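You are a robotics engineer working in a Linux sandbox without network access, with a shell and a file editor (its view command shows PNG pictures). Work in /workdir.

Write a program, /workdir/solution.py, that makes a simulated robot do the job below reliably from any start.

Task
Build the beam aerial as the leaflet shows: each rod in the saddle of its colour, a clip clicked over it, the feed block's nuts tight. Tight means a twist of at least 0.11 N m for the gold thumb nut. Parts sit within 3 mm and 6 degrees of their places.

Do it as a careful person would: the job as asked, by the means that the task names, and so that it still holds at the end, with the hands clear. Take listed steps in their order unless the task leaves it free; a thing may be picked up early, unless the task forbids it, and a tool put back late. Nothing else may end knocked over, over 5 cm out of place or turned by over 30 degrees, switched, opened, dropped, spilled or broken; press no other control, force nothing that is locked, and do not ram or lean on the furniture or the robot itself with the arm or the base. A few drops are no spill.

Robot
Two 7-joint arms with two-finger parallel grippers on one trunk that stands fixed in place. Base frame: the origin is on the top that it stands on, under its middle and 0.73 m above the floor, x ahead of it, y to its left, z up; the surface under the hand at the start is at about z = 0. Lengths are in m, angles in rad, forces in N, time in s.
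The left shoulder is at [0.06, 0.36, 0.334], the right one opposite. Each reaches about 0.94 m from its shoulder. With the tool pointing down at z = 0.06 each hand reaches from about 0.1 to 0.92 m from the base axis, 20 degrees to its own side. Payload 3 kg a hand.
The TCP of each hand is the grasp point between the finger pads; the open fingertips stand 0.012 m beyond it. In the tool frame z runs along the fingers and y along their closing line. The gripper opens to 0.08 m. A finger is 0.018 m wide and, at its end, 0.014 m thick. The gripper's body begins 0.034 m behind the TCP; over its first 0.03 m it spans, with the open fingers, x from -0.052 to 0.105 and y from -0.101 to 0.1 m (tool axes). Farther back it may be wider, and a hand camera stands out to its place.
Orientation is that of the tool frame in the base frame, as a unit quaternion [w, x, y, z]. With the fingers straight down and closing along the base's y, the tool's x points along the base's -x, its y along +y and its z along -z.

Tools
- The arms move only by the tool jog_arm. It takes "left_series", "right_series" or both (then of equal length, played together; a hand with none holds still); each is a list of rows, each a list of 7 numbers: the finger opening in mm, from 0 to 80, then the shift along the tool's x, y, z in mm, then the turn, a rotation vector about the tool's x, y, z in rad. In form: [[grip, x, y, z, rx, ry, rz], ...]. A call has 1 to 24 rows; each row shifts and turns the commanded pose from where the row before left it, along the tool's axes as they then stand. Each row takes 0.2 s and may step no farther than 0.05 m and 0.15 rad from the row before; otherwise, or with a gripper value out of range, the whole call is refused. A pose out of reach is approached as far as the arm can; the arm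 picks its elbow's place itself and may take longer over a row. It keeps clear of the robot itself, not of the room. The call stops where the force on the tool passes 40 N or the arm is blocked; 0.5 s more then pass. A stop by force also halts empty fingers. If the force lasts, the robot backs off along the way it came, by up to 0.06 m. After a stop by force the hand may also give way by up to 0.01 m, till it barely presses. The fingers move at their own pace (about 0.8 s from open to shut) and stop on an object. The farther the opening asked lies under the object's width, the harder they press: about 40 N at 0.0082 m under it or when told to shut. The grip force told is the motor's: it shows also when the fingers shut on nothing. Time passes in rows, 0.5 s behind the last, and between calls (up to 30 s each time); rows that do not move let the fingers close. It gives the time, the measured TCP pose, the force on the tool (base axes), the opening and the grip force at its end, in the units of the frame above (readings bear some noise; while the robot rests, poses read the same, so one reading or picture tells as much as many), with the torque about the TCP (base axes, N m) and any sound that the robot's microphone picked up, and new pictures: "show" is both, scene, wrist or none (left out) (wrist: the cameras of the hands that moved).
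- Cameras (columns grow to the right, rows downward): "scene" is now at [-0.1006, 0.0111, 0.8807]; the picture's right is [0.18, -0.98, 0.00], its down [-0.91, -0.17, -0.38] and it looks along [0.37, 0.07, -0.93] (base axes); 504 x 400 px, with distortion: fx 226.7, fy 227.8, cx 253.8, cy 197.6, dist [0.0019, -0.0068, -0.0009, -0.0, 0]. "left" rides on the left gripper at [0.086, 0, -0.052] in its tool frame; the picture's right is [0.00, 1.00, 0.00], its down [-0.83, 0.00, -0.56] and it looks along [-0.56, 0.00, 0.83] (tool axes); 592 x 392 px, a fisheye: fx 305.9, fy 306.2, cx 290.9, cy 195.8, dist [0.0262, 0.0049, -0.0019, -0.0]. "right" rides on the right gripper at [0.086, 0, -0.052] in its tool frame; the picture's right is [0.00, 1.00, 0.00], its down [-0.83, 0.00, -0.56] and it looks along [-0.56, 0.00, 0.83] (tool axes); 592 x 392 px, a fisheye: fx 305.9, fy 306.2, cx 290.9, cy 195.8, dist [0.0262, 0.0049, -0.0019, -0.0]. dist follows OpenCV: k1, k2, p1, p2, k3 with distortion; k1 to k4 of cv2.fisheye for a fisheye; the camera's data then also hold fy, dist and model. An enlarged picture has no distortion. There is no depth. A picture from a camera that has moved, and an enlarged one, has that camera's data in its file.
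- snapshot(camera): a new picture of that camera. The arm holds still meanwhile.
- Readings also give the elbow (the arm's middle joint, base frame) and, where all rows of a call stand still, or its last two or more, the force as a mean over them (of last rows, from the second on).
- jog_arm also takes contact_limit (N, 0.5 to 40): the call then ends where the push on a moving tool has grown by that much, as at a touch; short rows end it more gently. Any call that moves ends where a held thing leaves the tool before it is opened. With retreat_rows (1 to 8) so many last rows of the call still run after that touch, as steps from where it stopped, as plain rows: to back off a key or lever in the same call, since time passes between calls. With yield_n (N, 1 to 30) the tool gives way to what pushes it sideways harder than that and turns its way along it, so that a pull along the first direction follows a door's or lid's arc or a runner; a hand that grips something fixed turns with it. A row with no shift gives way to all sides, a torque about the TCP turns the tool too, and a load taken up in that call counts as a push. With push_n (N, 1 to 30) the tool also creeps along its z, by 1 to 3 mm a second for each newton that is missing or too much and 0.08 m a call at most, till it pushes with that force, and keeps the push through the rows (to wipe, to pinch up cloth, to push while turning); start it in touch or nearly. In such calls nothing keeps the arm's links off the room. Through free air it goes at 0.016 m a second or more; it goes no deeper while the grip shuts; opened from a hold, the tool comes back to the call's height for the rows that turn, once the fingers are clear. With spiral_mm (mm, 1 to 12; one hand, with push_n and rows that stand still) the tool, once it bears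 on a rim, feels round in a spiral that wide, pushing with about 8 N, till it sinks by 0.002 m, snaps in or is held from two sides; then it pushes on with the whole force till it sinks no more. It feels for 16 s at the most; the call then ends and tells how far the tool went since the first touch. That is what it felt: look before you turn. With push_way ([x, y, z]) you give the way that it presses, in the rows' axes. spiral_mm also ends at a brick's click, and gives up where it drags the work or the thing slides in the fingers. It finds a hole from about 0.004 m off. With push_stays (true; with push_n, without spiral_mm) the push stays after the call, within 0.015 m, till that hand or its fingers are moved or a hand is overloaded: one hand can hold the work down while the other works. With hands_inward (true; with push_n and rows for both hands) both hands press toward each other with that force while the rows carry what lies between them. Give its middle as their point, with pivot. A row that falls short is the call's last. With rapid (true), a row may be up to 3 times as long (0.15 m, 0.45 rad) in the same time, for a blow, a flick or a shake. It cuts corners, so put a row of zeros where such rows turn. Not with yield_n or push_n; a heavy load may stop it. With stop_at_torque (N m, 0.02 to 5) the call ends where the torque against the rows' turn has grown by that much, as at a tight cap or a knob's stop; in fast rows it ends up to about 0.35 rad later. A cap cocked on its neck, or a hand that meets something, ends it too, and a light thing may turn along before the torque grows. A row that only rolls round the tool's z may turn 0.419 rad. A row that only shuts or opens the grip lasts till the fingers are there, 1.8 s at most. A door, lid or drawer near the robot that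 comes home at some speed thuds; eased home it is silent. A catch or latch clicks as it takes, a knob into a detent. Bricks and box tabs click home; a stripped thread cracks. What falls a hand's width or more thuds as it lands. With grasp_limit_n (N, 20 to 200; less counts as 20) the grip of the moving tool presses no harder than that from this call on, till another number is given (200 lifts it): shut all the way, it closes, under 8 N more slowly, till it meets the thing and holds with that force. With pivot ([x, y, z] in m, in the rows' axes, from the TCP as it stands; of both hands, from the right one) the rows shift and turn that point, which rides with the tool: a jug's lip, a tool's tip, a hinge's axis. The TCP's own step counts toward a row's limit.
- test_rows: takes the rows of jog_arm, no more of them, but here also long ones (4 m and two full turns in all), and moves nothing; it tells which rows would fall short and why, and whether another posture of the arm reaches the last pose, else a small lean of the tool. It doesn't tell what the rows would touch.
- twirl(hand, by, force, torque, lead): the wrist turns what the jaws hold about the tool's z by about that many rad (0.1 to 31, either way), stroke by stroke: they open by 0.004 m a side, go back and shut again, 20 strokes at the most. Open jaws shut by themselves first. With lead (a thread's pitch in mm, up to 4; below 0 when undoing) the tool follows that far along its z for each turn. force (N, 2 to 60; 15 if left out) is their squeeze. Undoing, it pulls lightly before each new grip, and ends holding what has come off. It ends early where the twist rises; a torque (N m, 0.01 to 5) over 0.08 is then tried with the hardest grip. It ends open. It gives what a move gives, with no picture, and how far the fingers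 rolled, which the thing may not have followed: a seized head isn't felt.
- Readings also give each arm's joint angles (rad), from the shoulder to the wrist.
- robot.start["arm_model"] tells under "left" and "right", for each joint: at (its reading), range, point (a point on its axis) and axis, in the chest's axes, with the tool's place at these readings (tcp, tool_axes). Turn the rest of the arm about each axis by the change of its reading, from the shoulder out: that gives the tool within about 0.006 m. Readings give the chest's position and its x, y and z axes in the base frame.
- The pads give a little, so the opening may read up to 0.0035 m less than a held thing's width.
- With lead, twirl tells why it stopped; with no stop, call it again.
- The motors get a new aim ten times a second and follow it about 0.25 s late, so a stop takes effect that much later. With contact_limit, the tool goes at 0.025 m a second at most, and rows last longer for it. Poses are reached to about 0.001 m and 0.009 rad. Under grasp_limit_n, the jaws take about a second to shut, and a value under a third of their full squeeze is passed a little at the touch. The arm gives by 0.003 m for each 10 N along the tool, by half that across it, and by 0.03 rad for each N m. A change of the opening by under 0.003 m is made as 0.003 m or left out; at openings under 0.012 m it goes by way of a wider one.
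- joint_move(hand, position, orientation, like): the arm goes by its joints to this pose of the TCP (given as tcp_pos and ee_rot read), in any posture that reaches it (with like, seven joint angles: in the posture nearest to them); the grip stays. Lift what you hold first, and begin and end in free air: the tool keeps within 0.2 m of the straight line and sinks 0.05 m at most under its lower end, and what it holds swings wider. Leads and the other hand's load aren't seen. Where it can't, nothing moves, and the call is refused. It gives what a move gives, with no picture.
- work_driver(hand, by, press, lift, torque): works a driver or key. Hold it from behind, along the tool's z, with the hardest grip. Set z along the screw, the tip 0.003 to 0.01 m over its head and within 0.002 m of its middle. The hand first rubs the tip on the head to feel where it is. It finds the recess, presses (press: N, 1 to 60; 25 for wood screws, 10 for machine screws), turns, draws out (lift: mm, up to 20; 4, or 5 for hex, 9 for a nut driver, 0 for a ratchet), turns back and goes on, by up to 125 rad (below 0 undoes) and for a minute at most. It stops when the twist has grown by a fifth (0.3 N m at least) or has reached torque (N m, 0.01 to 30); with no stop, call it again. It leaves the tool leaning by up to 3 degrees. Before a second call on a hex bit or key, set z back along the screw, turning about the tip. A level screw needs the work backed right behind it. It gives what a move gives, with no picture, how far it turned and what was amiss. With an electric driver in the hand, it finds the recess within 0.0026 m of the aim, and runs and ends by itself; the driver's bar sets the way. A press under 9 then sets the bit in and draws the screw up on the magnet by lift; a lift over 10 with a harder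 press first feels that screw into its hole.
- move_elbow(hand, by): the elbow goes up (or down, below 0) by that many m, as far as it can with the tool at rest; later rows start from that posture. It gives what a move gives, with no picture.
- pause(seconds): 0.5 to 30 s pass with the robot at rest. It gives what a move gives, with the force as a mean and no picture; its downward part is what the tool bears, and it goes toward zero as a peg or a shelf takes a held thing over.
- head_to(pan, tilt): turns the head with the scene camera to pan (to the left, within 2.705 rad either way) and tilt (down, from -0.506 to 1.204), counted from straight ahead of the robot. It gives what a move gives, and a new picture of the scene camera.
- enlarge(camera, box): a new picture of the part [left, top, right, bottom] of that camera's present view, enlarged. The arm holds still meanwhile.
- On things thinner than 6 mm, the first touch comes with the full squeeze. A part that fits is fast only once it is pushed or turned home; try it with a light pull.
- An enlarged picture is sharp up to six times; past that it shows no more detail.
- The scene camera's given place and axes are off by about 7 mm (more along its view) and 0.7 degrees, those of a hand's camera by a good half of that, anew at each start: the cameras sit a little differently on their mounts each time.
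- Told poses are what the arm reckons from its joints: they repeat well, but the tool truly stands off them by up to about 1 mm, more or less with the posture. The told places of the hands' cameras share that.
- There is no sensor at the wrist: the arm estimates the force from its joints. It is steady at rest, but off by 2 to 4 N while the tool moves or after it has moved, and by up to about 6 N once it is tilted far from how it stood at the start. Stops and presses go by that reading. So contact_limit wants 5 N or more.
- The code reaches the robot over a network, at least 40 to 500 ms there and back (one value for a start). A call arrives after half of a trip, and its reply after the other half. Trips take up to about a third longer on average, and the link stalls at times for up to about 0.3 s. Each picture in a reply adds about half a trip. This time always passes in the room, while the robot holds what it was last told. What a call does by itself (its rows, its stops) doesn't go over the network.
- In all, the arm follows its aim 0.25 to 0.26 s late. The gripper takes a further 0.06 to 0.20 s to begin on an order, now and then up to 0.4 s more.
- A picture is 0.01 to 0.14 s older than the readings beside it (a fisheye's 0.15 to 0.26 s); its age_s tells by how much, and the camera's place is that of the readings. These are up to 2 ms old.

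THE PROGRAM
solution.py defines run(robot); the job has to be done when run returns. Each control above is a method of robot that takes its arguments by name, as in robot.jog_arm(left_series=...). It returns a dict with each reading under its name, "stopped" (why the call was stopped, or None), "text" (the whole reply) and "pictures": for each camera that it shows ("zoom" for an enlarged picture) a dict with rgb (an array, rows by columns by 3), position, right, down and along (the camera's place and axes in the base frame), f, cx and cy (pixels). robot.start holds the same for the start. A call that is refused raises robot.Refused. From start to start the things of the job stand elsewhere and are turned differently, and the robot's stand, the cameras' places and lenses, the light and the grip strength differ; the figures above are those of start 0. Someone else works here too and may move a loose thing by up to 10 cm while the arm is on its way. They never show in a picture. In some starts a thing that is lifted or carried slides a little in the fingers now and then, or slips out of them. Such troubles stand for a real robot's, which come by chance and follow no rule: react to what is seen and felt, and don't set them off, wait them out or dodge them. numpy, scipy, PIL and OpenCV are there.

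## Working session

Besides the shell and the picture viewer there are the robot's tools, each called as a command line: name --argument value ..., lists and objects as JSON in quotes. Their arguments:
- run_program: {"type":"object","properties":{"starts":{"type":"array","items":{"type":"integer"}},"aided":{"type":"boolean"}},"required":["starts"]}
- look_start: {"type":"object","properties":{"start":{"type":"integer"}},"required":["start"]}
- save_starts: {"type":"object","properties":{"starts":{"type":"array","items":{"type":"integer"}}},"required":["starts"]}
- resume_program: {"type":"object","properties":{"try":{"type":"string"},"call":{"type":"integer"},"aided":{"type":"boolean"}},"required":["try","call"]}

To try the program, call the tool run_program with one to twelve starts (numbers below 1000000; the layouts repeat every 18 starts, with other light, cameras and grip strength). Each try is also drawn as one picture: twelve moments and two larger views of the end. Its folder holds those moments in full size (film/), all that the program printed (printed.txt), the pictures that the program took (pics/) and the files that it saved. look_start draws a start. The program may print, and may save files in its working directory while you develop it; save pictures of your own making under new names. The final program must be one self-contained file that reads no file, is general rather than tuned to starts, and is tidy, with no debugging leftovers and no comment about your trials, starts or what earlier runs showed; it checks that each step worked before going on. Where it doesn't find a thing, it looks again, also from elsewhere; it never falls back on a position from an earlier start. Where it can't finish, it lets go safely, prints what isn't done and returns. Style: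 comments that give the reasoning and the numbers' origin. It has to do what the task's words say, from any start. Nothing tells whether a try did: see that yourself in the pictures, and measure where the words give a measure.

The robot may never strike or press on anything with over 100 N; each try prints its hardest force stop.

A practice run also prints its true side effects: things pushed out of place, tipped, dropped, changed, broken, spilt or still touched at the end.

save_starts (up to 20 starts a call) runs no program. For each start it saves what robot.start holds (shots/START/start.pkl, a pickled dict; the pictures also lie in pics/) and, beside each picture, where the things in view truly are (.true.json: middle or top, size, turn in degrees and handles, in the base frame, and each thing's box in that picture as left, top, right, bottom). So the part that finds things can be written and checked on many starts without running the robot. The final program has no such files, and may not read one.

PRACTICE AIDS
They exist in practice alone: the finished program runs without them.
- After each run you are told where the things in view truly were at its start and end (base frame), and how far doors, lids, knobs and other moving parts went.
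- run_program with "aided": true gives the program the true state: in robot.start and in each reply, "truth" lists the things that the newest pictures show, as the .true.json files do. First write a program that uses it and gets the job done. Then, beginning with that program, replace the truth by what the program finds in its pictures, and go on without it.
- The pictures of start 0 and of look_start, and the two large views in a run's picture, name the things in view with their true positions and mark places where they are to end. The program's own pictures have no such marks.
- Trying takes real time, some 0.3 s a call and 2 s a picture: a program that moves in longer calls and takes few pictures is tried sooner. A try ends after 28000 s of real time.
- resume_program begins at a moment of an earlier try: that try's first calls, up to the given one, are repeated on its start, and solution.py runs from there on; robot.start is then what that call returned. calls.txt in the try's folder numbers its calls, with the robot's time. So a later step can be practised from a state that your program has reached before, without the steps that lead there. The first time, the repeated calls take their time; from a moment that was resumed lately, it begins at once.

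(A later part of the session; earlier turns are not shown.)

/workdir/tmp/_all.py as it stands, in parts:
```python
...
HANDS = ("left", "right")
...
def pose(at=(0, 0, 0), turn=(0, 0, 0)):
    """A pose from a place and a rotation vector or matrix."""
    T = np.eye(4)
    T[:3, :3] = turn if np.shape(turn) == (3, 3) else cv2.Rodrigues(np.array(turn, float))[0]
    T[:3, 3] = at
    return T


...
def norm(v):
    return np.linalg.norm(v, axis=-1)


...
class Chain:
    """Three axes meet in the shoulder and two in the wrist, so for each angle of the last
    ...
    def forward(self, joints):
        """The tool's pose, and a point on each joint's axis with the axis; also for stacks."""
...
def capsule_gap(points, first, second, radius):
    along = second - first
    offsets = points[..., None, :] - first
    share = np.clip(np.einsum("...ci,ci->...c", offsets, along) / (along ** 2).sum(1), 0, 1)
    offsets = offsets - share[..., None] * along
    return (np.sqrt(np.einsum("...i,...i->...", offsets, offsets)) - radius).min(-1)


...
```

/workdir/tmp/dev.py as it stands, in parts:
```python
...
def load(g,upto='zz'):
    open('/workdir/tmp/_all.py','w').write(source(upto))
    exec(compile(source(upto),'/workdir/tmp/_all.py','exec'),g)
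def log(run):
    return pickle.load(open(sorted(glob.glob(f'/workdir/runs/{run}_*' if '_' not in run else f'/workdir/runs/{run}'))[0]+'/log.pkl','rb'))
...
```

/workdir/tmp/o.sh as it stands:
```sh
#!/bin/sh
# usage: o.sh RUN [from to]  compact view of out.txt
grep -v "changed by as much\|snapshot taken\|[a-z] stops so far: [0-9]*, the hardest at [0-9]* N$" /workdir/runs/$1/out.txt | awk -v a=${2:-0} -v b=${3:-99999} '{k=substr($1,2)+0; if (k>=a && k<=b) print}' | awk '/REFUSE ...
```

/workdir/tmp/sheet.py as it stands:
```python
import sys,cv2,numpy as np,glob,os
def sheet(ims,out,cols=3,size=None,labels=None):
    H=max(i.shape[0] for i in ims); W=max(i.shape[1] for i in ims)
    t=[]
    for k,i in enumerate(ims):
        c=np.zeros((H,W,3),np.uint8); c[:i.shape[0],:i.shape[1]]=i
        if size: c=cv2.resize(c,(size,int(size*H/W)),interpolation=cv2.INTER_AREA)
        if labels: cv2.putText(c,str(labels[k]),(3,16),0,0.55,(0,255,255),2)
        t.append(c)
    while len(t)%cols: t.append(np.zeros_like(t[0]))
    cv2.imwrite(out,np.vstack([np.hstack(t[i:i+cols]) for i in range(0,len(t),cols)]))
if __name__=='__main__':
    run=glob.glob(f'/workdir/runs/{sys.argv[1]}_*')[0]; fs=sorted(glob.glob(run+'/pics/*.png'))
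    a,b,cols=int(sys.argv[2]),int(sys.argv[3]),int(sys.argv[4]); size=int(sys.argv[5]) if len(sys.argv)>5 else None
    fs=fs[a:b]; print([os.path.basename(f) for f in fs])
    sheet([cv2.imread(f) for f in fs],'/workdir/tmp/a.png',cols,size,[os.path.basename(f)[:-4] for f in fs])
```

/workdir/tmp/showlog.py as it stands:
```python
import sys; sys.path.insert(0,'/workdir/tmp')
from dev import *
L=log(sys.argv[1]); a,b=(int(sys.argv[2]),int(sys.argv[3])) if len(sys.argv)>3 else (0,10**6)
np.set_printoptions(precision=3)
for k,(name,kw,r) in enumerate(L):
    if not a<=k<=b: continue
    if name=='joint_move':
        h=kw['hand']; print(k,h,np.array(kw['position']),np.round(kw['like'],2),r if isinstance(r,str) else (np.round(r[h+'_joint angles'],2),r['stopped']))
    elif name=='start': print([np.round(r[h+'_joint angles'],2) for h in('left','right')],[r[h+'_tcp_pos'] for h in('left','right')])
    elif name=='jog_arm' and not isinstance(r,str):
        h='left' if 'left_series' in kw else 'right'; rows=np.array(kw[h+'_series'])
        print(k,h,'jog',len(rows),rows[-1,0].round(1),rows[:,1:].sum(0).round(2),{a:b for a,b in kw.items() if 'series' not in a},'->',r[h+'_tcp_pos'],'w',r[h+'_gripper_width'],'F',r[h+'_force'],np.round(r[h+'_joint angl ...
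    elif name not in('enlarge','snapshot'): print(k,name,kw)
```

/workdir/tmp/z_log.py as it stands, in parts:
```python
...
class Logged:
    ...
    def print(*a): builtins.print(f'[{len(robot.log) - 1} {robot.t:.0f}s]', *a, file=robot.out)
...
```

```bash
cd /workdir/tmp; export OMP_NUM_THREADS=1 OPENBLAS_NUM_THREADS=1; python3 showlog.py 021_start452 222 228; cat dev.py; python3 - <<'E'
from dev import *
L=log('021_start452')
print(L[225][2]['text'][:1500])
print(L[224][2]['text'][:900])
E
grep -n "" ../runs/021_start452/out.txt | sed -n 1,25p | cut -c1-200
```

```text
223 right jog 1 23.2 [-0.27 -0.04 -9.08  0.    0.    0.  ] {} -> [0.3804, -0.1593, 0.1269] w 0.0231 F [-0.4, -0.4, 1.0] [ 0.53 -0.06  0.03  2.78  0.05  0.44 -2.62] 
224 right [ 0.13  -0.754  0.72 ] [-1.4  -0.18  0.    1.21  0.    2.11 -0.  ] (array([-1.3 , -0.19, -0.07,  1.22, -0.01,  2.1 ,  0.01]), None)
225 left [ 0.188 -0.081  0.127] [ 1.24  0.13  0.05  2.54 -0.01  0.48 -1.79] (array([ 0.58,  0.21,  0.  ,  2.52,  0.25,  1.25, -1.21]), 'stopped (left hand): the force on the tool passed its limit at 97 N (the readings are from after the stop); the commanded pose is now the measured one')
226 left jog 2 27.0 [ 10.76 -47.37 -43.12   0.     0.     0.  ] {} -> [0.2813, 0.173, 0.1698] w 0.0269 F [0.7, -1.4, 2.0] [ 0.56  0.07  0.    2.49  0.22  1.45 -1.21] 
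227 left [ 0.188 -0.081  0.127] [ 1.24  0.13  0.05  2.54 -0.01  0.48  1.35] (array([ 1.16,  0.12,  0.12,  2.54, -0.03,  0.47,  1.36]), None)
import sys,glob,pickle,json,os,time
import numpy as np, cv2
np.set_printoptions(precision=4,suppress=True,linewidth=170)
sys.path.insert(0,'/workdir/tmp')
from sheet import sheet
def source(upto='zz'):
    return ''.join(open(f).read() for f in sorted(glob.glob(os.environ.get('SRC','/workdir/src')+'/*.py')) if os.path.basename(f)<=upto+'zzz')
def load(g,upto='zz'):
    open('/workdir/tmp/_all.py','w').write(source(upto))
    exec(compile(source(upto),'/workdir/tmp/_all.py','exec'),g)
def log(run):
    return pickle.load(open(sorted(glob.glob(f'/workdir/runs/{run}_*' if '_' not in run else f'/workdir/runs/{run}'))[0]+'/log.pkl','rb'))
def overlay(g,view,things,k=1,blockers=()):
    im=cv2.resize(view.rgb[...,::-1],None,fx=k,fy=k,interpolation=cv2.INTER_CUBIC).copy()
    for solids,T in things:
        P,n,o=g['edges_seen'](view,solids,T,blockers)
        uv=(view.project(g['carry'](T,P))+0.5)*k-0.5
        for (u,v),oo in zip(uv,o): cv2.circle(im,(int(u*16),int(v*16)),20,(255,0,255) if oo else (255,128,0),-1,cv2.LINE_AA,4)
    return im
class Replay:
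    """Gives back the logged replies of a run, in order."""
    class Refused(Exception): pass
    def __init__(s,run):
        s.dir=sorted(glob.glob(f'/workdir/runs/{run}*'))[0]; s.log=pickle.load(open(s.dir+'/log.pkl','rb')); s.k=0
        nums=sorted({int(os.path.basename(f).split('_')[0]) for f in glob.glob(s.dir+'/pics/*.png')})
        s.num=dict(zip([k for k,(n,a,r) in enumerate(s.log) if not isinstance(r,str) and r.get('pictures')],nums)); s.start=s.reply(0)
    def reply(s,k):
        r=s.log[k][2]
        if isinstance(r,str): raise s.Refused(r)
        r=dict(r)
        if r.get('pictures'):
            r['pictures']={c:dict(p,rgb=s.rgb(k,c)) for c,p in r['pictures'].items()}
        return r
    def rgb(s,k,c):
        return cv2.imread(f'{s.dir}/pics/{s.num[k]:03d}_{c}.png')[...,::-1].copy()
    def seek(s,name,after=0,**kw):
        s.k=next(k for k,(n,a,r) in enumerate(s.log) if k>after and n==name and all(a.get(x)==y for x,y in kw.items()))-1
    def __getattr__(s,name):
        def call(**kw):
            s.k+=1
            if s.k>=len(s.log): raise EOFError('end of log')
            assert s.log[s.k][0]==name,(s.k,name,s.log[s.k][0])
            return s.reply(s.k)
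        return call
t: 774.7
left_tcp_pos: [0.2785, 0.1667, 0.1059]
left_ee_rot: [-0.351, 0.657, 0.633, -0.212]
left_force: [0.2, -4.0, 5.8]
left_moment: [0.24, -0.44, -0.16]
left_gripper_width: 0.0269
left_gripper_force: 0.2
left_joint angles: [0.579, 0.209, 0.002, 2.515, 0.25, 1.248, -1.211]
left_elbow: [0.1821, 0.2801, 0.626]
right_tcp_pos: [0.1297, -0.7534, 0.7198]
right_ee_rot: [0.002, 0.641, 0.768, 0.0]
right_force: [-0.5, -0.5, 0.2]
right_moment: [-0.08, -0.16, 0.01]
right_gripper_width: 0.0231
right_gripper_force: 0.1
right_joint angles: [-1.302, -0.187, -0.073, 1.222, -0.014, 2.103, 0.01]
right_elbow: [0.0598, -0.3828, 0.6599]
chest position: [-0.0001, 0.0003, 0.3339]
chest axes: [[1.0, 0.0, 0.0002], [0.0, 1.0, 0.0001], [-0.0002, -0.0001, 1.0]]
head pan, tilt: [0.0, 1.201]
stops so far: 1, the hardest at 97 N
stopped (left hand): the force on the tool passed its limit at 97 N (the readings are from after the stop); the commanded pose is now the measured one
t: 770.0
left_tcp_pos: [0.1299, 0.754, 0.7197]
left_ee_rot: [-0.002, -0.642, 0.767, -0.002]
left_force: [0.4, -0.2, -0.2]
left_moment: [0.1, -0.02, 0.0]
left_gripper_width: 0.0269
left_gripper_force: 0.0
left_joint angles: [-1.258, -0.178, -0.108, 1.21, -0.023, 2.114, 0.019]
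left_elbow: [0.059, 0.386, 0.6599]
right_tcp_pos: [0.13, -0.7536, 0.7196]
right_ee_rot: [0.002, 0.641, 0.768, 0.0]
right_force: [-0.7, 0.4, 0.1]
right_moment: [-0.09, -0.07, 0.14]
right_gripper_width: 0.0231
right_gripper_force: 0.0
right_joint angles: [-1.302, -0.187, -0.073, 1.222, -0.014, 2.103, 0.01]
right_elbow: [0.0598, -0.3828, 0.6599]
chest position: [-0.0001, 0.0003, 0.3339]
chest axes: [[1.0, 0.0, 0.0], [0.0, 1.0, 0.0], [0.0, 0.0, 1.0]]
head pan, tilt: [0.0, 1.201]
1:[32 66s] found block 0.62 [0.4628 0.0527 0.007 ] [0. 0. 1.]
2:[32 66s] found red 0.69 [0.2862 0.2988 0.0069] [0. 0. 1.]
3:[32 66s] found orange 0.67 [ 0.4482 -0.4112  0.0069] [0. 0. 1.]
4:[32 66s] found yellow 0.66 [ 0.3464 -0.4095  0.0069] [0. 0. 1.]
5:[32 66s] found green 0.67 [0.2132 0.0227 0.0069] [0. 0. 1.]
6:[32 66s] found blue 0.66 [ 0.3199 -0.1902  0.0069] [0. 0. 1.]
7:[32 66s] found purple 0.67 [0.2918 0.18   0.0069] [0. 0. 1.]
8:[32 66s] found nut 0.59 [ 0.1699 -0.1615  0.0066] [0. 0. 1.]
9:[32 66s] found clip 0.85 [ 0.1323 -0.2614  0.008 ] [0. 1. 0.]
10:[32 66s] found clip 0.82 [ 0.272  -0.2926  0.008 ] [0. 1. 0.]
11:[32 66s] found clip 0.79 [ 0.2057 -0.3881  0.008 ] [0. 1. 0.]
12:[32 66s] found clip 0.78 [ 0.1972 -0.2048  0.008 ] [0. 1. 0.]
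13:[32 66s] found clip 0.68 [ 0.5309 -0.3102  0.008 ] [0. 1. 0.]
14:[33 66s] doubt clip 0.31 [ 0.6885 -0.5675  0.0103]
15:[33 66s] found clip 0.49 [ 0.4206 -0.1193  0.008 ] [0. 1. 0.]
16:[36 98s]    . snapshot taken
17:[38 103s]    . snapshot taken
18:[40 108s]    . snapshot taken
19:[42 113s]    . snapshot taken
20:[42 113s] found nut 0.59 [ 0.3404 -0.5577  0.0066] [0. 0. 1.]
21:[42 113s] MOVE blue left [ 0.1885 -0.0828  0.0069] 0.89 [ 0.3199 -0.1902  0.0069] [ 0.2679 -0.1344 -0.954 ]
22:[44 119s] examine blue left 0.59 (array([-0.8298,  0.9291,  0.    ]), array([0., 0., 1.])) 0.86
23:[44 119s] MOVE blue left [ 0.1885 -0.0828  0.0069] 0.51 [ 0.3191 -0.1893  0.0069] [ 0.2679 -0.1343 -0.954 ]
24:[48 126s] grasp blue 0.013 0.014 [0.0165 0.1539 0.4803]
25:[54 139s]    . jog_arm stopped in row 4 (left hand): the force on the tool changed by as much as was asked; the commanded pose now lies on the row's line, as far along as the tool got
```

```bash
cd /workdir/tmp; export OMP_NUM_THREADS=1 OPENBLAS_NUM_THREADS=1; cat > t40.py <<'E'
from dev import *
g={}; load(g,'h'); globals().update(g)
rows=[]
for d in sorted(glob.glob('/workdir/runs/0[12][0-9]_*')):
    if not os.path.exists(d+'/log.pkl') or os.path.basename(d)<'018': continue
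    L=pickle.load(open(d+'/log.pkl','rb')); st=L[0][2]
    if 'arm_model' not in st: continue
    chest=pose(st['chest position'],np.array(st['chest axes']).T)
    ch={h:Chain(st['arm_model'][h],chest) for h in HANDS}
    T={}
    for l in open(d+'/calls.txt'):
        w=l.split()
        if w and w[0].isdigit(): T[int(w[0])]=float(w[1])
    last=st
    for k,(n,kw,r) in enumerate(L[1:],1):
        if n=='joint_move':
            h=kw['hand']; a=np.array(last[h+'_joint angles'])
            ref=isinstance(r,str)
            b=np.array(kw['like']) if ref or r['stopped'] else np.array(r[h+'_joint angles'])
            path=a+np.linspace(0,1,40)[:,None]*(b-a)
            P=ch[h].forward(path)[0][:,:3,3]
            dev=capsule_gap(P,P[:1],P[-1:]+1e-9,0).max(); sink=min(P[0,2],P[-1,2])-P[:,2].min()
            length=norm(np.diff(P,axis=0)).sum()
            rows.append((os.path.basename(d),k,h,ref,np.nan if ref else r['t']-last['t'],np.abs(b-a).max(),dev,sink,length,a,b,r if ref else r['stopped']))
        if not isinstance(r,str) and 'left_joint angles' in r: last=r
pickle.dump(rows,open('t40.pkl','wb'))
print(len(rows),sum(r[3] for r in rows))
import collections
print(collections.Counter(str(r[-1])[:110] for r in rows))
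import matplotlib
E
python3 t40.py 2>&1 | tail -8
```

```text
3492 61
Counter({'None': 3423, 'REFUSED it found no way there; nothing moved': 61, 'stopped (right hand): the held thing left the tool; the commanded pose is now the measured one': 4, 'stopped (left hand): the held thing left the tool; the commanded pose is now the measured one': 3, 'stopped (left hand): the force on the tool passed its limit at 97 N (the readings are from after the stop); th': 1})
Traceback (most recent call last):
  File "/workdir/tmp/t40.py", line 30, in <module>
    import matplotlib
ModuleNotFoundError: No module named 'matplotlib'
```

```bash
cd /workdir/tmp; export OMP_NUM_THREADS=1 OPENBLAS_NUM_THREADS=1; cat > t41.py <<'E'
from dev import *
rows=pickle.load(open('t40.pkl','rb'))
ok=[r for r in rows if not r[3] and r[-1] is None]
dur,dq,dev,sink,ln=[np.array([r[i] for r in ok]) for i in range(4,9)]
im=np.full((900,1500,3),255,np.uint8)
for d,q,v,s in zip(dur,dq,dev,sink):
    c=(0,0,255) if v>0.2 else (0,160,0) if s>0.05 else (255,120,0) if v>0.15 else (90,90,90)
    cv2.circle(im,(int(q*250)+20,880-int(d*40)),2,c,-1)
for q in range(6): cv2.putText(im,str(q),(q*250+20,895),0,0.5,(0,0,0))
for d in range(0,22,2): cv2.putText(im,str(d),(0,880-d*40),0,0.5,(0,0,0))
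cv2.imwrite('a.png',im)
print('dev>0.2',(dev>0.2).sum(),'sink>.05',(sink>0.05).sum())
print('refused: dev',np.round(sorted(r[6] for r in rows if r[3]),2)); print('sink',np.round(sorted(r[7] for r in rows if r[3]),3))
for r in rows:
    if r[0]=='021_start452' and r[1]==225: print(r)
E
python3 t41.py
```

```text
dev>0.2 323 sink>.05 1
refused: dev [0.   0.   0.   0.   0.   0.   0.01 0.01 0.01 0.01 0.01 0.02 0.02 0.02 0.02 0.02 0.02 0.02 0.02 0.02 0.03 0.03 0.03 0.03 0.04 0.04 0.04 0.04 0.04 0.05 0.05 0.06 0.06
 0.07 0.08 0.08 0.08 0.1  0.1  0.1  0.1  0.11 0.11 0.12 0.12 0.13 0.15 0.16 0.16 0.16 0.17 0.22 0.22 0.25 0.25 0.3  0.3  0.32 0.4  0.4  0.43]
sink [0.    0.    0.    0.    0.    0.    0.    0.    0.    0.    0.    0.    0.    0.    0.    0.    0.    0.    0.    0.    0.    0.    0.    0.    0.    0.    0.    0.
 0.    0.    0.    0.001 0.001 0.001 0.001 0.001 0.001 0.001 0.001 0.001 0.002 0.002 0.002 0.002 0.002 0.003 0.003 0.004 0.004 0.004 0.004 0.004 0.005 0.005 0.007 0.008
 0.008 0.01  0.013 0.02  0.057]
('021_start452', 225, 'left', False, 4.7000000000000455, np.float64(2.495450990735997), np.float64(0.45680947937275546), np.float64(0.0), np.float64(1.5244723343092133), array([-1.258, -0.178, -0.108,  1.21 , -0.023,  2.114,  0.019]), array([ 1.2375,  0.1271,  0.0495,  2.537 , -0.0128,  0.4777, -1.7904]), 'stopped (left hand): the force on the tool passed its limit at 97 N (the readings are from after the stop); the commanded pose is now the measured one')
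```

View /workdir/tmp/a.png

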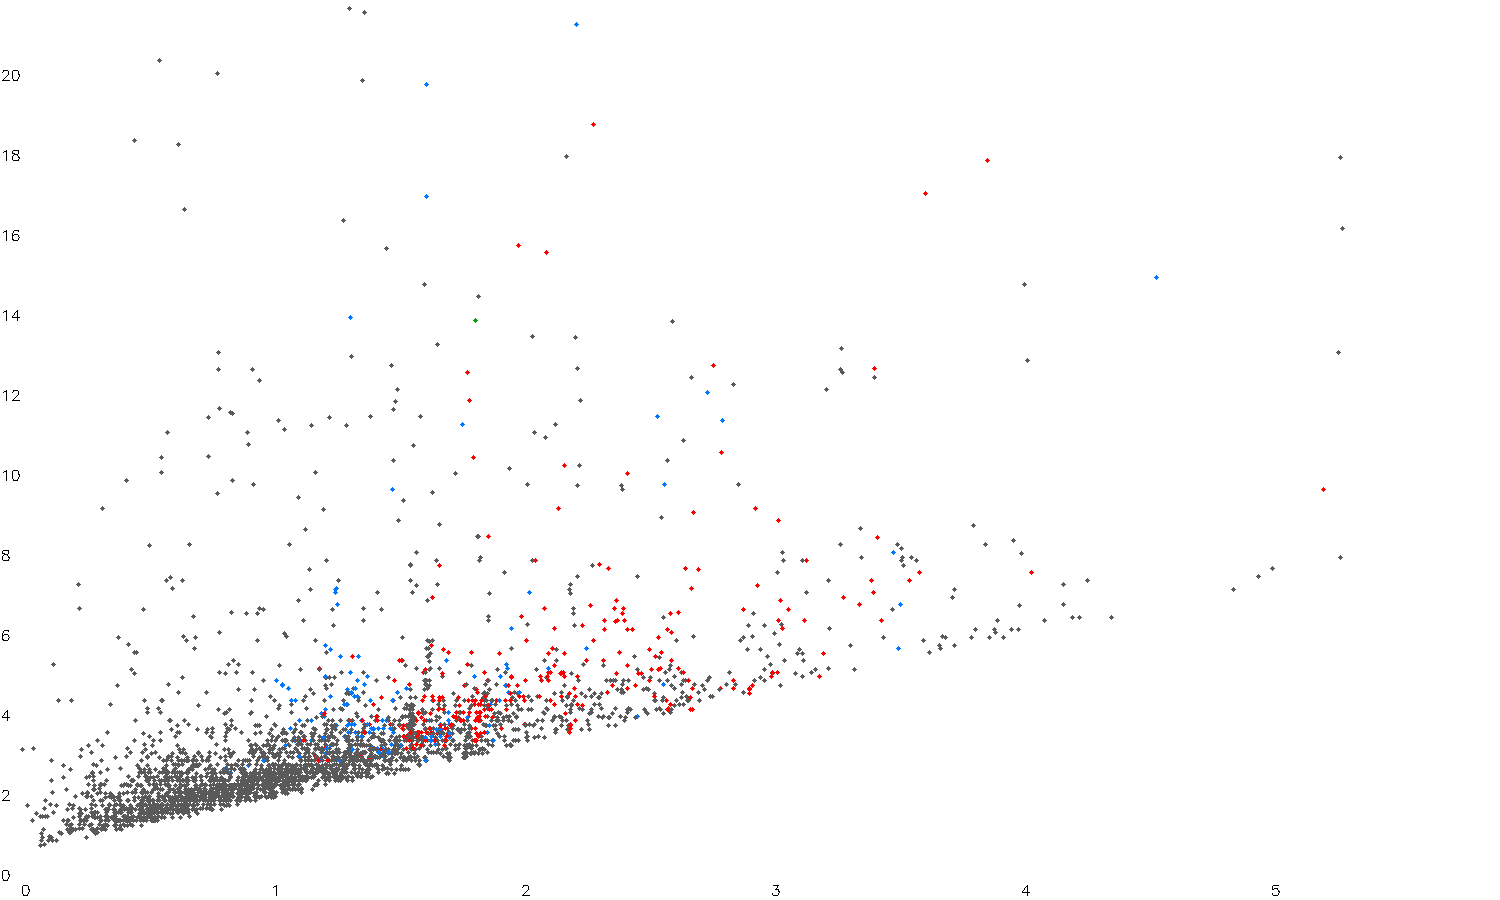

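```bash
cd /workdir; tmp/o.sh 021_start440 190 235 | cut -c1-200 | grep -v "  boom\| boom "; echo ...; tmp/o.sh 021_start440 385 470 | cut -c1-170; cat tmp/pics.py | head -30
```

```text
[193 698s] grasp yellow 0.013 0.014 [0.041 0.242 1.205 ]
[196 705s] . jog_arm stopped in row 5 (right hand): the held thing left the tool; 
[196 705s] yellow rod: the part slipped out of the fingers
[198 707s] found yellow 0.65 [ 0.534 -0.452 0.006] [0. 0. 1.]
[198 707s] MOVE yellow right seat -0.11 [ 0.534 -0.452 0.006] [ 0. 0. -1.]
[200 710s] examine yellow right 0.65 (([0.546, 1.094, 0. ]), ([0., 0., 1.])) 0.8
[200 710s] MOVE yellow right seat -0.13 [ 0.535 -0.451 0.006] [ 0. 0. -1.]
[204 718s] grasp yellow 0.013 0.014 [-0.043 -0.000 -0.1 ]
[208 726s] grip 0.77 [-1.410 -0.390 -0.377] [ 0.110 -0.009 -0.382] | slid 0.67 [-8.087 -0.106 3.569] [-0.023 -2.549 -0.138]
[209 730s] lowered yellow 0.3 [-0.199 0.455]
[212 732s] in place yellow [0.62, 0.66] [-0.414 -0.208 -0.277] 1.7
[212 732s] BUILT yellow rod
[212 732s] MOVE green right [0.278 0.227 0.006] 0.5 [0.319 0.169 0.006] [-0. 0. -1.]
[215 737s] examine green right 0.66 (([-0.009, -0.008, 0. ]), ([0., 0., 1.])) 0.88
[215 737s] MOVE green right [0.278 0.227 0.006] 0.13 [0.319 0.169 0.006] [-0. 0. -1.]
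[219 746s] grasp green 0.004 0.007 [ 0.204 0.230 -0.1 ]
[224 755s] set down [ 0.087 0.359 -1.8 ]
[226 759s] MOVE green right seat 0.47 [0.278 0.227 0.006] [-0. -0. -1.]
[228 760s] examine green right 0.63 (([ 1.270, -0.552, 0. ]), ([0., 0., 1.])) 0.89
[228 760s] MOVE green right seat 0.17 [0.280 0.227 0.006] [-0. -0. -1.]
[232 768s] grasp green 0.013 0.014 [ 0.308 -0.158 0.5 ]
...
[388 1070s] grasp clip 0.026 0.027 [-0.262 -0.028 0. ]
[392 1076s] boom 0.66 [-0.280 0.031 0.100] 0.017
[392 1076s] grip 0.88 [0.704 0.031 0.282] [0.07 0.256 0.396] | slid 0.86 [0.420 0.045 0.442 ] [0.197 2.311 0.320]
[392 1076s] in place yellow [0.58, 0.67] [-0.407 2.283 -2.142] 4.0
[397 1086s] set down [ 0.337 -0.128 -3. ]
[399 1089s] clip on the yellow rod: the yellow rod isn't in its place
[399 1089s] MOVE yellow left [0.548 0.198 0.058] 2.03 [ 0.381 -0.141 0.058] [ 0.743 -0. -0.669]
[401 1093s] examine yellow left 0.33 (([-1.887, 0.114 , -2.004]), ([-0.116, 0.021, 0.993 ])) 0.69
[401 1093s] MOVE yellow left [0.548 0.198 0.056] 1.62 [ 0.379 -0.140 0.056] [ 0.743 0.000 -0.669]
[405 1102s] grasp yellow 0.0 0.007 [ 0.367 -0.511 -0.289]
[407 1105s] yellow rod: the jaws didn't shut on the part as they should
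[407 1105s] MOVE yellow left [0.548 0.198 0.056] 1.62 [ 0.379 -0.140 0.056] [ 0.743 0.000 -0.669]
[408 1105s] examine yellow left 0.34 (([-1.382 , -0.074, 2.187]), ([-0.166, 0.014, 0.986 ])) 0.7
[408 1105s] MOVE yellow left [0.548 0.198 0.059] 1.62 [ 0.378 -0.141 0.059] [ 0.743 0.001 -0.669]
[412 1114s] grasp yellow 0.0 0.007 [-0.242 -0.057 0.210]
[414 1118s] yellow rod: the jaws didn't shut on the part as they should
[414 1118s] MOVE clip left [ 0.159 -0.132 0.010] 0.13 [ 0.187 -0.160 0.010] [ 0. -0. -1.]
[416 1125s] examine clip left 0.8 (([-0.319, -0.476, 0. ]), ([0., 0., 1.])) 0.88
[416 1125s] MOVE clip left [ 0.159 -0.132 0.010] -0.29 [ 0.186 -0.160 0.010] [ 0. -0. -1.]
[420 1132s] grasp clip 0.026 0.027 [0.156 0.148 0.4 ]
[425 1141s] set down [0.196 0.049 0.4 ]
[427 1145s] yellow rod: neither hand can get at the part
[430 1153s] found yellow 0.44 [ 0.387 -0.196 0.006] [0. 0. 1.]
[430 1153s] yellow rod: neither hand can get at the part
[432 1153s] doubt yellow 0.41 [ 0.388 -0.196 0.006]
[433 1153s] doubt yellow 0.33 [ 0.358 -0.196 0.006]
[433 1153s] found yellow 0.35 [ 0.371 -0.197 0.006] [0. 0. 1.]
[433 1153s] MOVE yellow left [0.458 0.228 0.006] 1.67 [ 0.371 -0.197 0.006] [ 0.546 -0.117 -0.829 ]
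[435 1188s] examine yellow left 0.0 False 0.33
[435 1188s] yellow rod: the yellow part isn't where it was seen
[437 1188s] doubt yellow 0.26 [ 0.307 -0.118 0.006]
[438 1188s] doubt yellow 0.18 [ 0.482 -0.119 0.006]
[439 1188s] doubt yellow 0.33 [ 0.416 -0.118 0.006]
[439 1188s] found yellow 0.36 [ 0.415 -0.119 0.006] [0. 0. 1.]
[439 1188s] MOVE yellow left [0.488 0.228 0.006] 0.87 [ 0.415 -0.119 0.006] [ 0.000 0.087 -0.996]
[441 1199s] examine yellow left 0.0 False 0.04
[441 1199s] yellow rod: the yellow part isn't where it was seen
[443 1199s] doubt yellow 0.24 [ 0.406 -0.151 0.006]
[446 1207s] doubt yellow 0.45 [ 0.388 -0.196 0.006]
[447 1207s] doubt yellow 0.34 [ 0.358 -0.196 0.006]
[449 1207s] doubt yellow 0.45 [ 0.387 -0.195 0.006]
[450 1207s] doubt yellow 0.35 [ 0.358 -0.196 0.006]
[464 1243s] doubt yellow 0.27 [ 0.304 -0.138 0.006]
[465 1243s] doubt yellow 0.21 [ 0.237 -0.138 0.006]
[466 1243s] doubt yellow 0.38 [ 0.320 -0.139 0.006]
[466 1243s] found yellow 0.44 [ 0.318 -0.139 0.006] [0. 0. 1.]
[466 1243s] MOVE yellow left [0.458 0.228 0.006] 0.77 [ 0.318 -0.139 0.006] [ 0. 0. -1.]
[468 1256s] examine yellow left 0.0 False 0.12
[468 1256s] yellow rod: the yellow part isn't where it was seen
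[468 1256s] Stopped: the yellow rod can't be built in
[469 1262s] Not done: yellow rod, clip on the yellow rod, clip on the green rod, clip on the blue rod, clip on the purple rod
import sys; sys.path.insert(0,'/workdir/tmp')
from dev import *
# usage: pics.py out.png RUN:k RUN:k ...   pictures of these log entries
ims=[]; R={}
for a in sys.argv[2:]:
    run,k=a.split(':'); k=int(k)
    r=R.setdefault(run,None) or Replay(run); R[run]=r
    for c,p in r.reply(k)['pictures'].items():
        im=p['rgb'][...,::-1].copy(); s=480/im.shape[0]; im=cv2.resize(im,None,fx=s,fy=s,interpolation=cv2.INTER_AREA)
        cv2.putText(im,a[-12:],(5,20),0,0.6,(0,255,255),2); ims.append(im)
W=1450; rows=[[]]
for im in ims:
    if sum(i.shape[1] for i in rows[-1])+im.shape[1]>W: rows.append([])
    rows[-1].append(im)
cv2.imwrite(sys.argv[1],np.vstack([np.hstack(r+[np.zeros((480,W-sum(i.shape[1] for i in r),3),np.uint8)]) for r in rows]))
```

```bash
cd /workdir/tmp; export OMP_NUM_THREADS=1 OPENBLAS_NUM_THREADS=1; python3 pics.py a.png 021_start440:212 021_start440:392 021_start440:401 021_start440:408 021_start440:435 021_start440:468; ls ../runs/021_start440; grep -i "yellow" ../runs/021_start440/*.txt | grep -v out.txt | cut -c1-400 | tail -5; cat ../src/d_fit.py
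```

```text
calls.txt
film
film.png
log.pkl
out.txt
pics
printed.txt
solution.py

EDGE = 0.07  # Grain changes the log colour by about 0.02, a true edge by 0.1 or more.


def nudged(T, axes, step):
    """T after a shift and a turn about its own origin, both along the given axes."""
    return pose(T[:3, 3] + axes @ step[:3], turn(*(axes @ step[3:]))[:3, :3] @ T[:3, :3])


class Edges:
    """Where a picture has edges near those of a shape. Offsets are in pixels along the normals."""

    def __init__(self, view, solids, T, axes, spread, blockers, most=600):
        self.view = view
        found = edges_seen(view, solids, T, blockers)
        chosen = np.random.default_rng(0).permutation(len(found[0]))[:most]
        self.points, self.normals, self.outline = (a[chosen] for a in found)
        self.weights = np.where(self.outline, 1.0, 0.6)
        if len(self.points) < 12:
            return
        self.pixels = view.project(carry(T, self.points))
        self.slopes = np.column_stack([self.offsets(nudged(T, axes, 1e-3 * step)) * 1e3
                                       for step in np.diag(spread)])
        self.fine = max(0.9, 0.15 * MM * view.scale(carry(T, self.points.mean(0))))
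        self.reach = int(min(110, np.abs(self.slopes).sum(1).max() + 4 * self.fine))
        steps = np.arange(-self.reach - 2, self.reach + 3)
        line = self.pixels[:, None] + steps[:, None] * self.normals[:, None]
        aside = 1.3 * self.normals[:, None, ::-1] * [1, -1]
        left, middle, right = (view.profile(line + k * aside) for k in (-1, 0, 1))
        colours = (left + middle + right) / 3
        # An edge that crosses the line at a slant changes the colour sideways too: take that off.
        change = norm(colours[:, 2:] - colours[:, :-2]) - 0.6 * norm(right - left)[:, 1:-1]
        before, here, after = change[:, :-2], change[:, 1:-1], change[:, 2:]
        peak = (here >= before) & (here > after) & (here > 0)
        self.strength = np.where(peak, here ** 2 / (here ** 2 + EDGE ** 2), 0).astype(np.float32)
        self.sharp = np.where(peak, here, 0)
        self.places = steps[2:-2] + np.where(
            peak, 0.5 * (after - before) / np.maximum(2 * here - before - after, 1e-6), 0)

    def offsets(self, T):
        return ((self.view.project(carry(T, self.points)) - self.pixels) * self.normals).sum(1)

    def search(self):
        """The step, in units of the spread, that puts most edges on edges: a cloud of guesses
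        is narrowed round the best, while the edges are blurred less and less."""
        rng = np.random.default_rng(0)
        free = norm(self.slopes.T) > 0
        typical = np.sqrt((self.slopes ** 2).sum(1).mean())
        guesses = rng.uniform(-1, 1, (4000, 6)) * free
        rows = np.arange(len(self.points))
        for size in (0.1, 0.06, 0.035, 0.02, 0.01):
            width = max(self.fine, size * typical)
            spill = np.exp(-0.5 * (np.arange(-int(3 * width), int(3 * width) + 1) / width) ** 2)
            table = np.minimum(cv2.filter2D(self.strength, -1, spill[None],
                                            borderType=cv2.BORDER_CONSTANT), 1)
            columns = np.clip(np.rint(guesses @ self.slopes.T) + self.reach, 0, 2 * self.reach)
            scores = table[rows, columns.astype(int)] @ self.weights / self.weights.sum()
            best = guesses[np.argsort(0.01 * (guesses ** 2).sum(1) - scores)[:60]]
            guesses = np.vstack([best, np.repeat(best, 25, 0)
                                 + rng.normal(0, 1.5 * size, (1500, 6)) * free]).clip(-1.1, 1.1)
        return best[0]

    def match(self, offsets, width):
        """For each point the picture's edge that is strongest and nearest, and its worth."""
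        near = np.exp(-0.5 * ((self.places - offsets[:, None]) / width) ** 2)
        rows, columns = np.arange(len(near)), (np.sqrt(self.sharp) * near).argmax(1)
        return self.places[rows, columns], self.strength[rows, columns] * near[rows, columns]


def fit(view, solids, T, spread, axes=np.eye(3), blockers=()):
    """Moves a shape from T onto its edges in the picture, by up to spread (three shifts and
    three turns along the axes). Gives the pose and the share of its outline that was found."""
    spread = np.array(spread, float)
    edges = Edges(view, solids, T, axes, spread, blockers)
    if len(edges.points) < 12:
        return T, 0.0
    start, step = T, edges.search()
    # The search was linear in the step, so take the edges anew where it ended.
    edges = Edges(view, solids, nudged(start, axes, step * spread), axes, spread, blockers)
    if len(edges.points) < 12:
        return T, 0.0
    for width in edges.fine * np.array([3, 2.5, 2, 2, 1.5, 1.5, 1.5]):
        offsets = edges.offsets(nudged(start, axes, step * spread))
        places, worth = edges.match(offsets, width)
        # Points on one edge err together, so all of them count as about 20 measurements.
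        weighted = edges.slopes.T * worth * edges.weights * 20 / len(worth) / edges.fine ** 2
        step = step + np.linalg.solve(weighted @ edges.slopes + 4 * np.eye(6),
                                      weighted @ (places - offsets) - 4 * step)
    T = nudged(start, axes, step * spread)
    worth = edges.match(edges.offsets(T), 2 * edges.fine)[1]
    return T, float(worth[edges.outline].mean()) if edges.outline.any() else 0.0


def calibrate(views, poses, blockers, boom=None):
    """The true camera's pose in the told one, and the boom's pose if that isn't given, from one
    camera's views of the boom and the boom's pose as fitted in each of them alone."""
    tiny = np.full(6, 1e-4)
    seen = [Edges(v, SHAPES["boom"], T, np.eye(3), tiny, b)
            for v, T, b in zip(views, poses, blockers)]
    matches = [e.match(np.zeros(len(e.points)), 2 * e.fine) for e in seen]
    # How far off things may be: the camera on its mount (a hand's camera about half as much as
    # the head's), the boom (it stands level on the bench), and the arm in each view.
    if boom is None:
        sigma = [[4 * MM] * 3, [0.35 * DEG] * 3, [10 * MM, 10 * MM, 0.4 * MM], [0.02 * DEG] * 2, [3 * DEG]]
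        boom = pose(poses[0][:3, 3] * [1, 1, 0], (0, 0, bearing(poses[0][:3, 0])))
    else:
        sigma = [[5 * MM, 5 * MM, 9 * MM], [0.5 * DEG] * 3, [0.2 * MM] * 3, [0.02 * DEG] * 3]
    sigma = np.concatenate(sigma + [[0.25 * MM] * 3, [0.03 * DEG] * 3] * len(views))

    def unpack(x):
        x = (x * sigma).reshape(-1, 6)
        return pose(x[0, :3], x[0, 3:]), nudged(boom, np.eye(3), x[1]), x[2:]

    def misfit(x):
        fix, placed, slack = unpack(x)
        out = [x]
        for e, (places, worth), off in zip(seen, matches, slack):
            T = e.view.camera @ inverse(e.view.told @ fix @ pose(off[:3], off[3:])) @ placed
            out.append((e.offsets(T) - places) / e.fine * np.sqrt(worth * 60 / len(worth)))
        return np.concatenate(out)

    return unpack(least_squares(misfit, np.zeros(len(sigma))).x)[:2]
```

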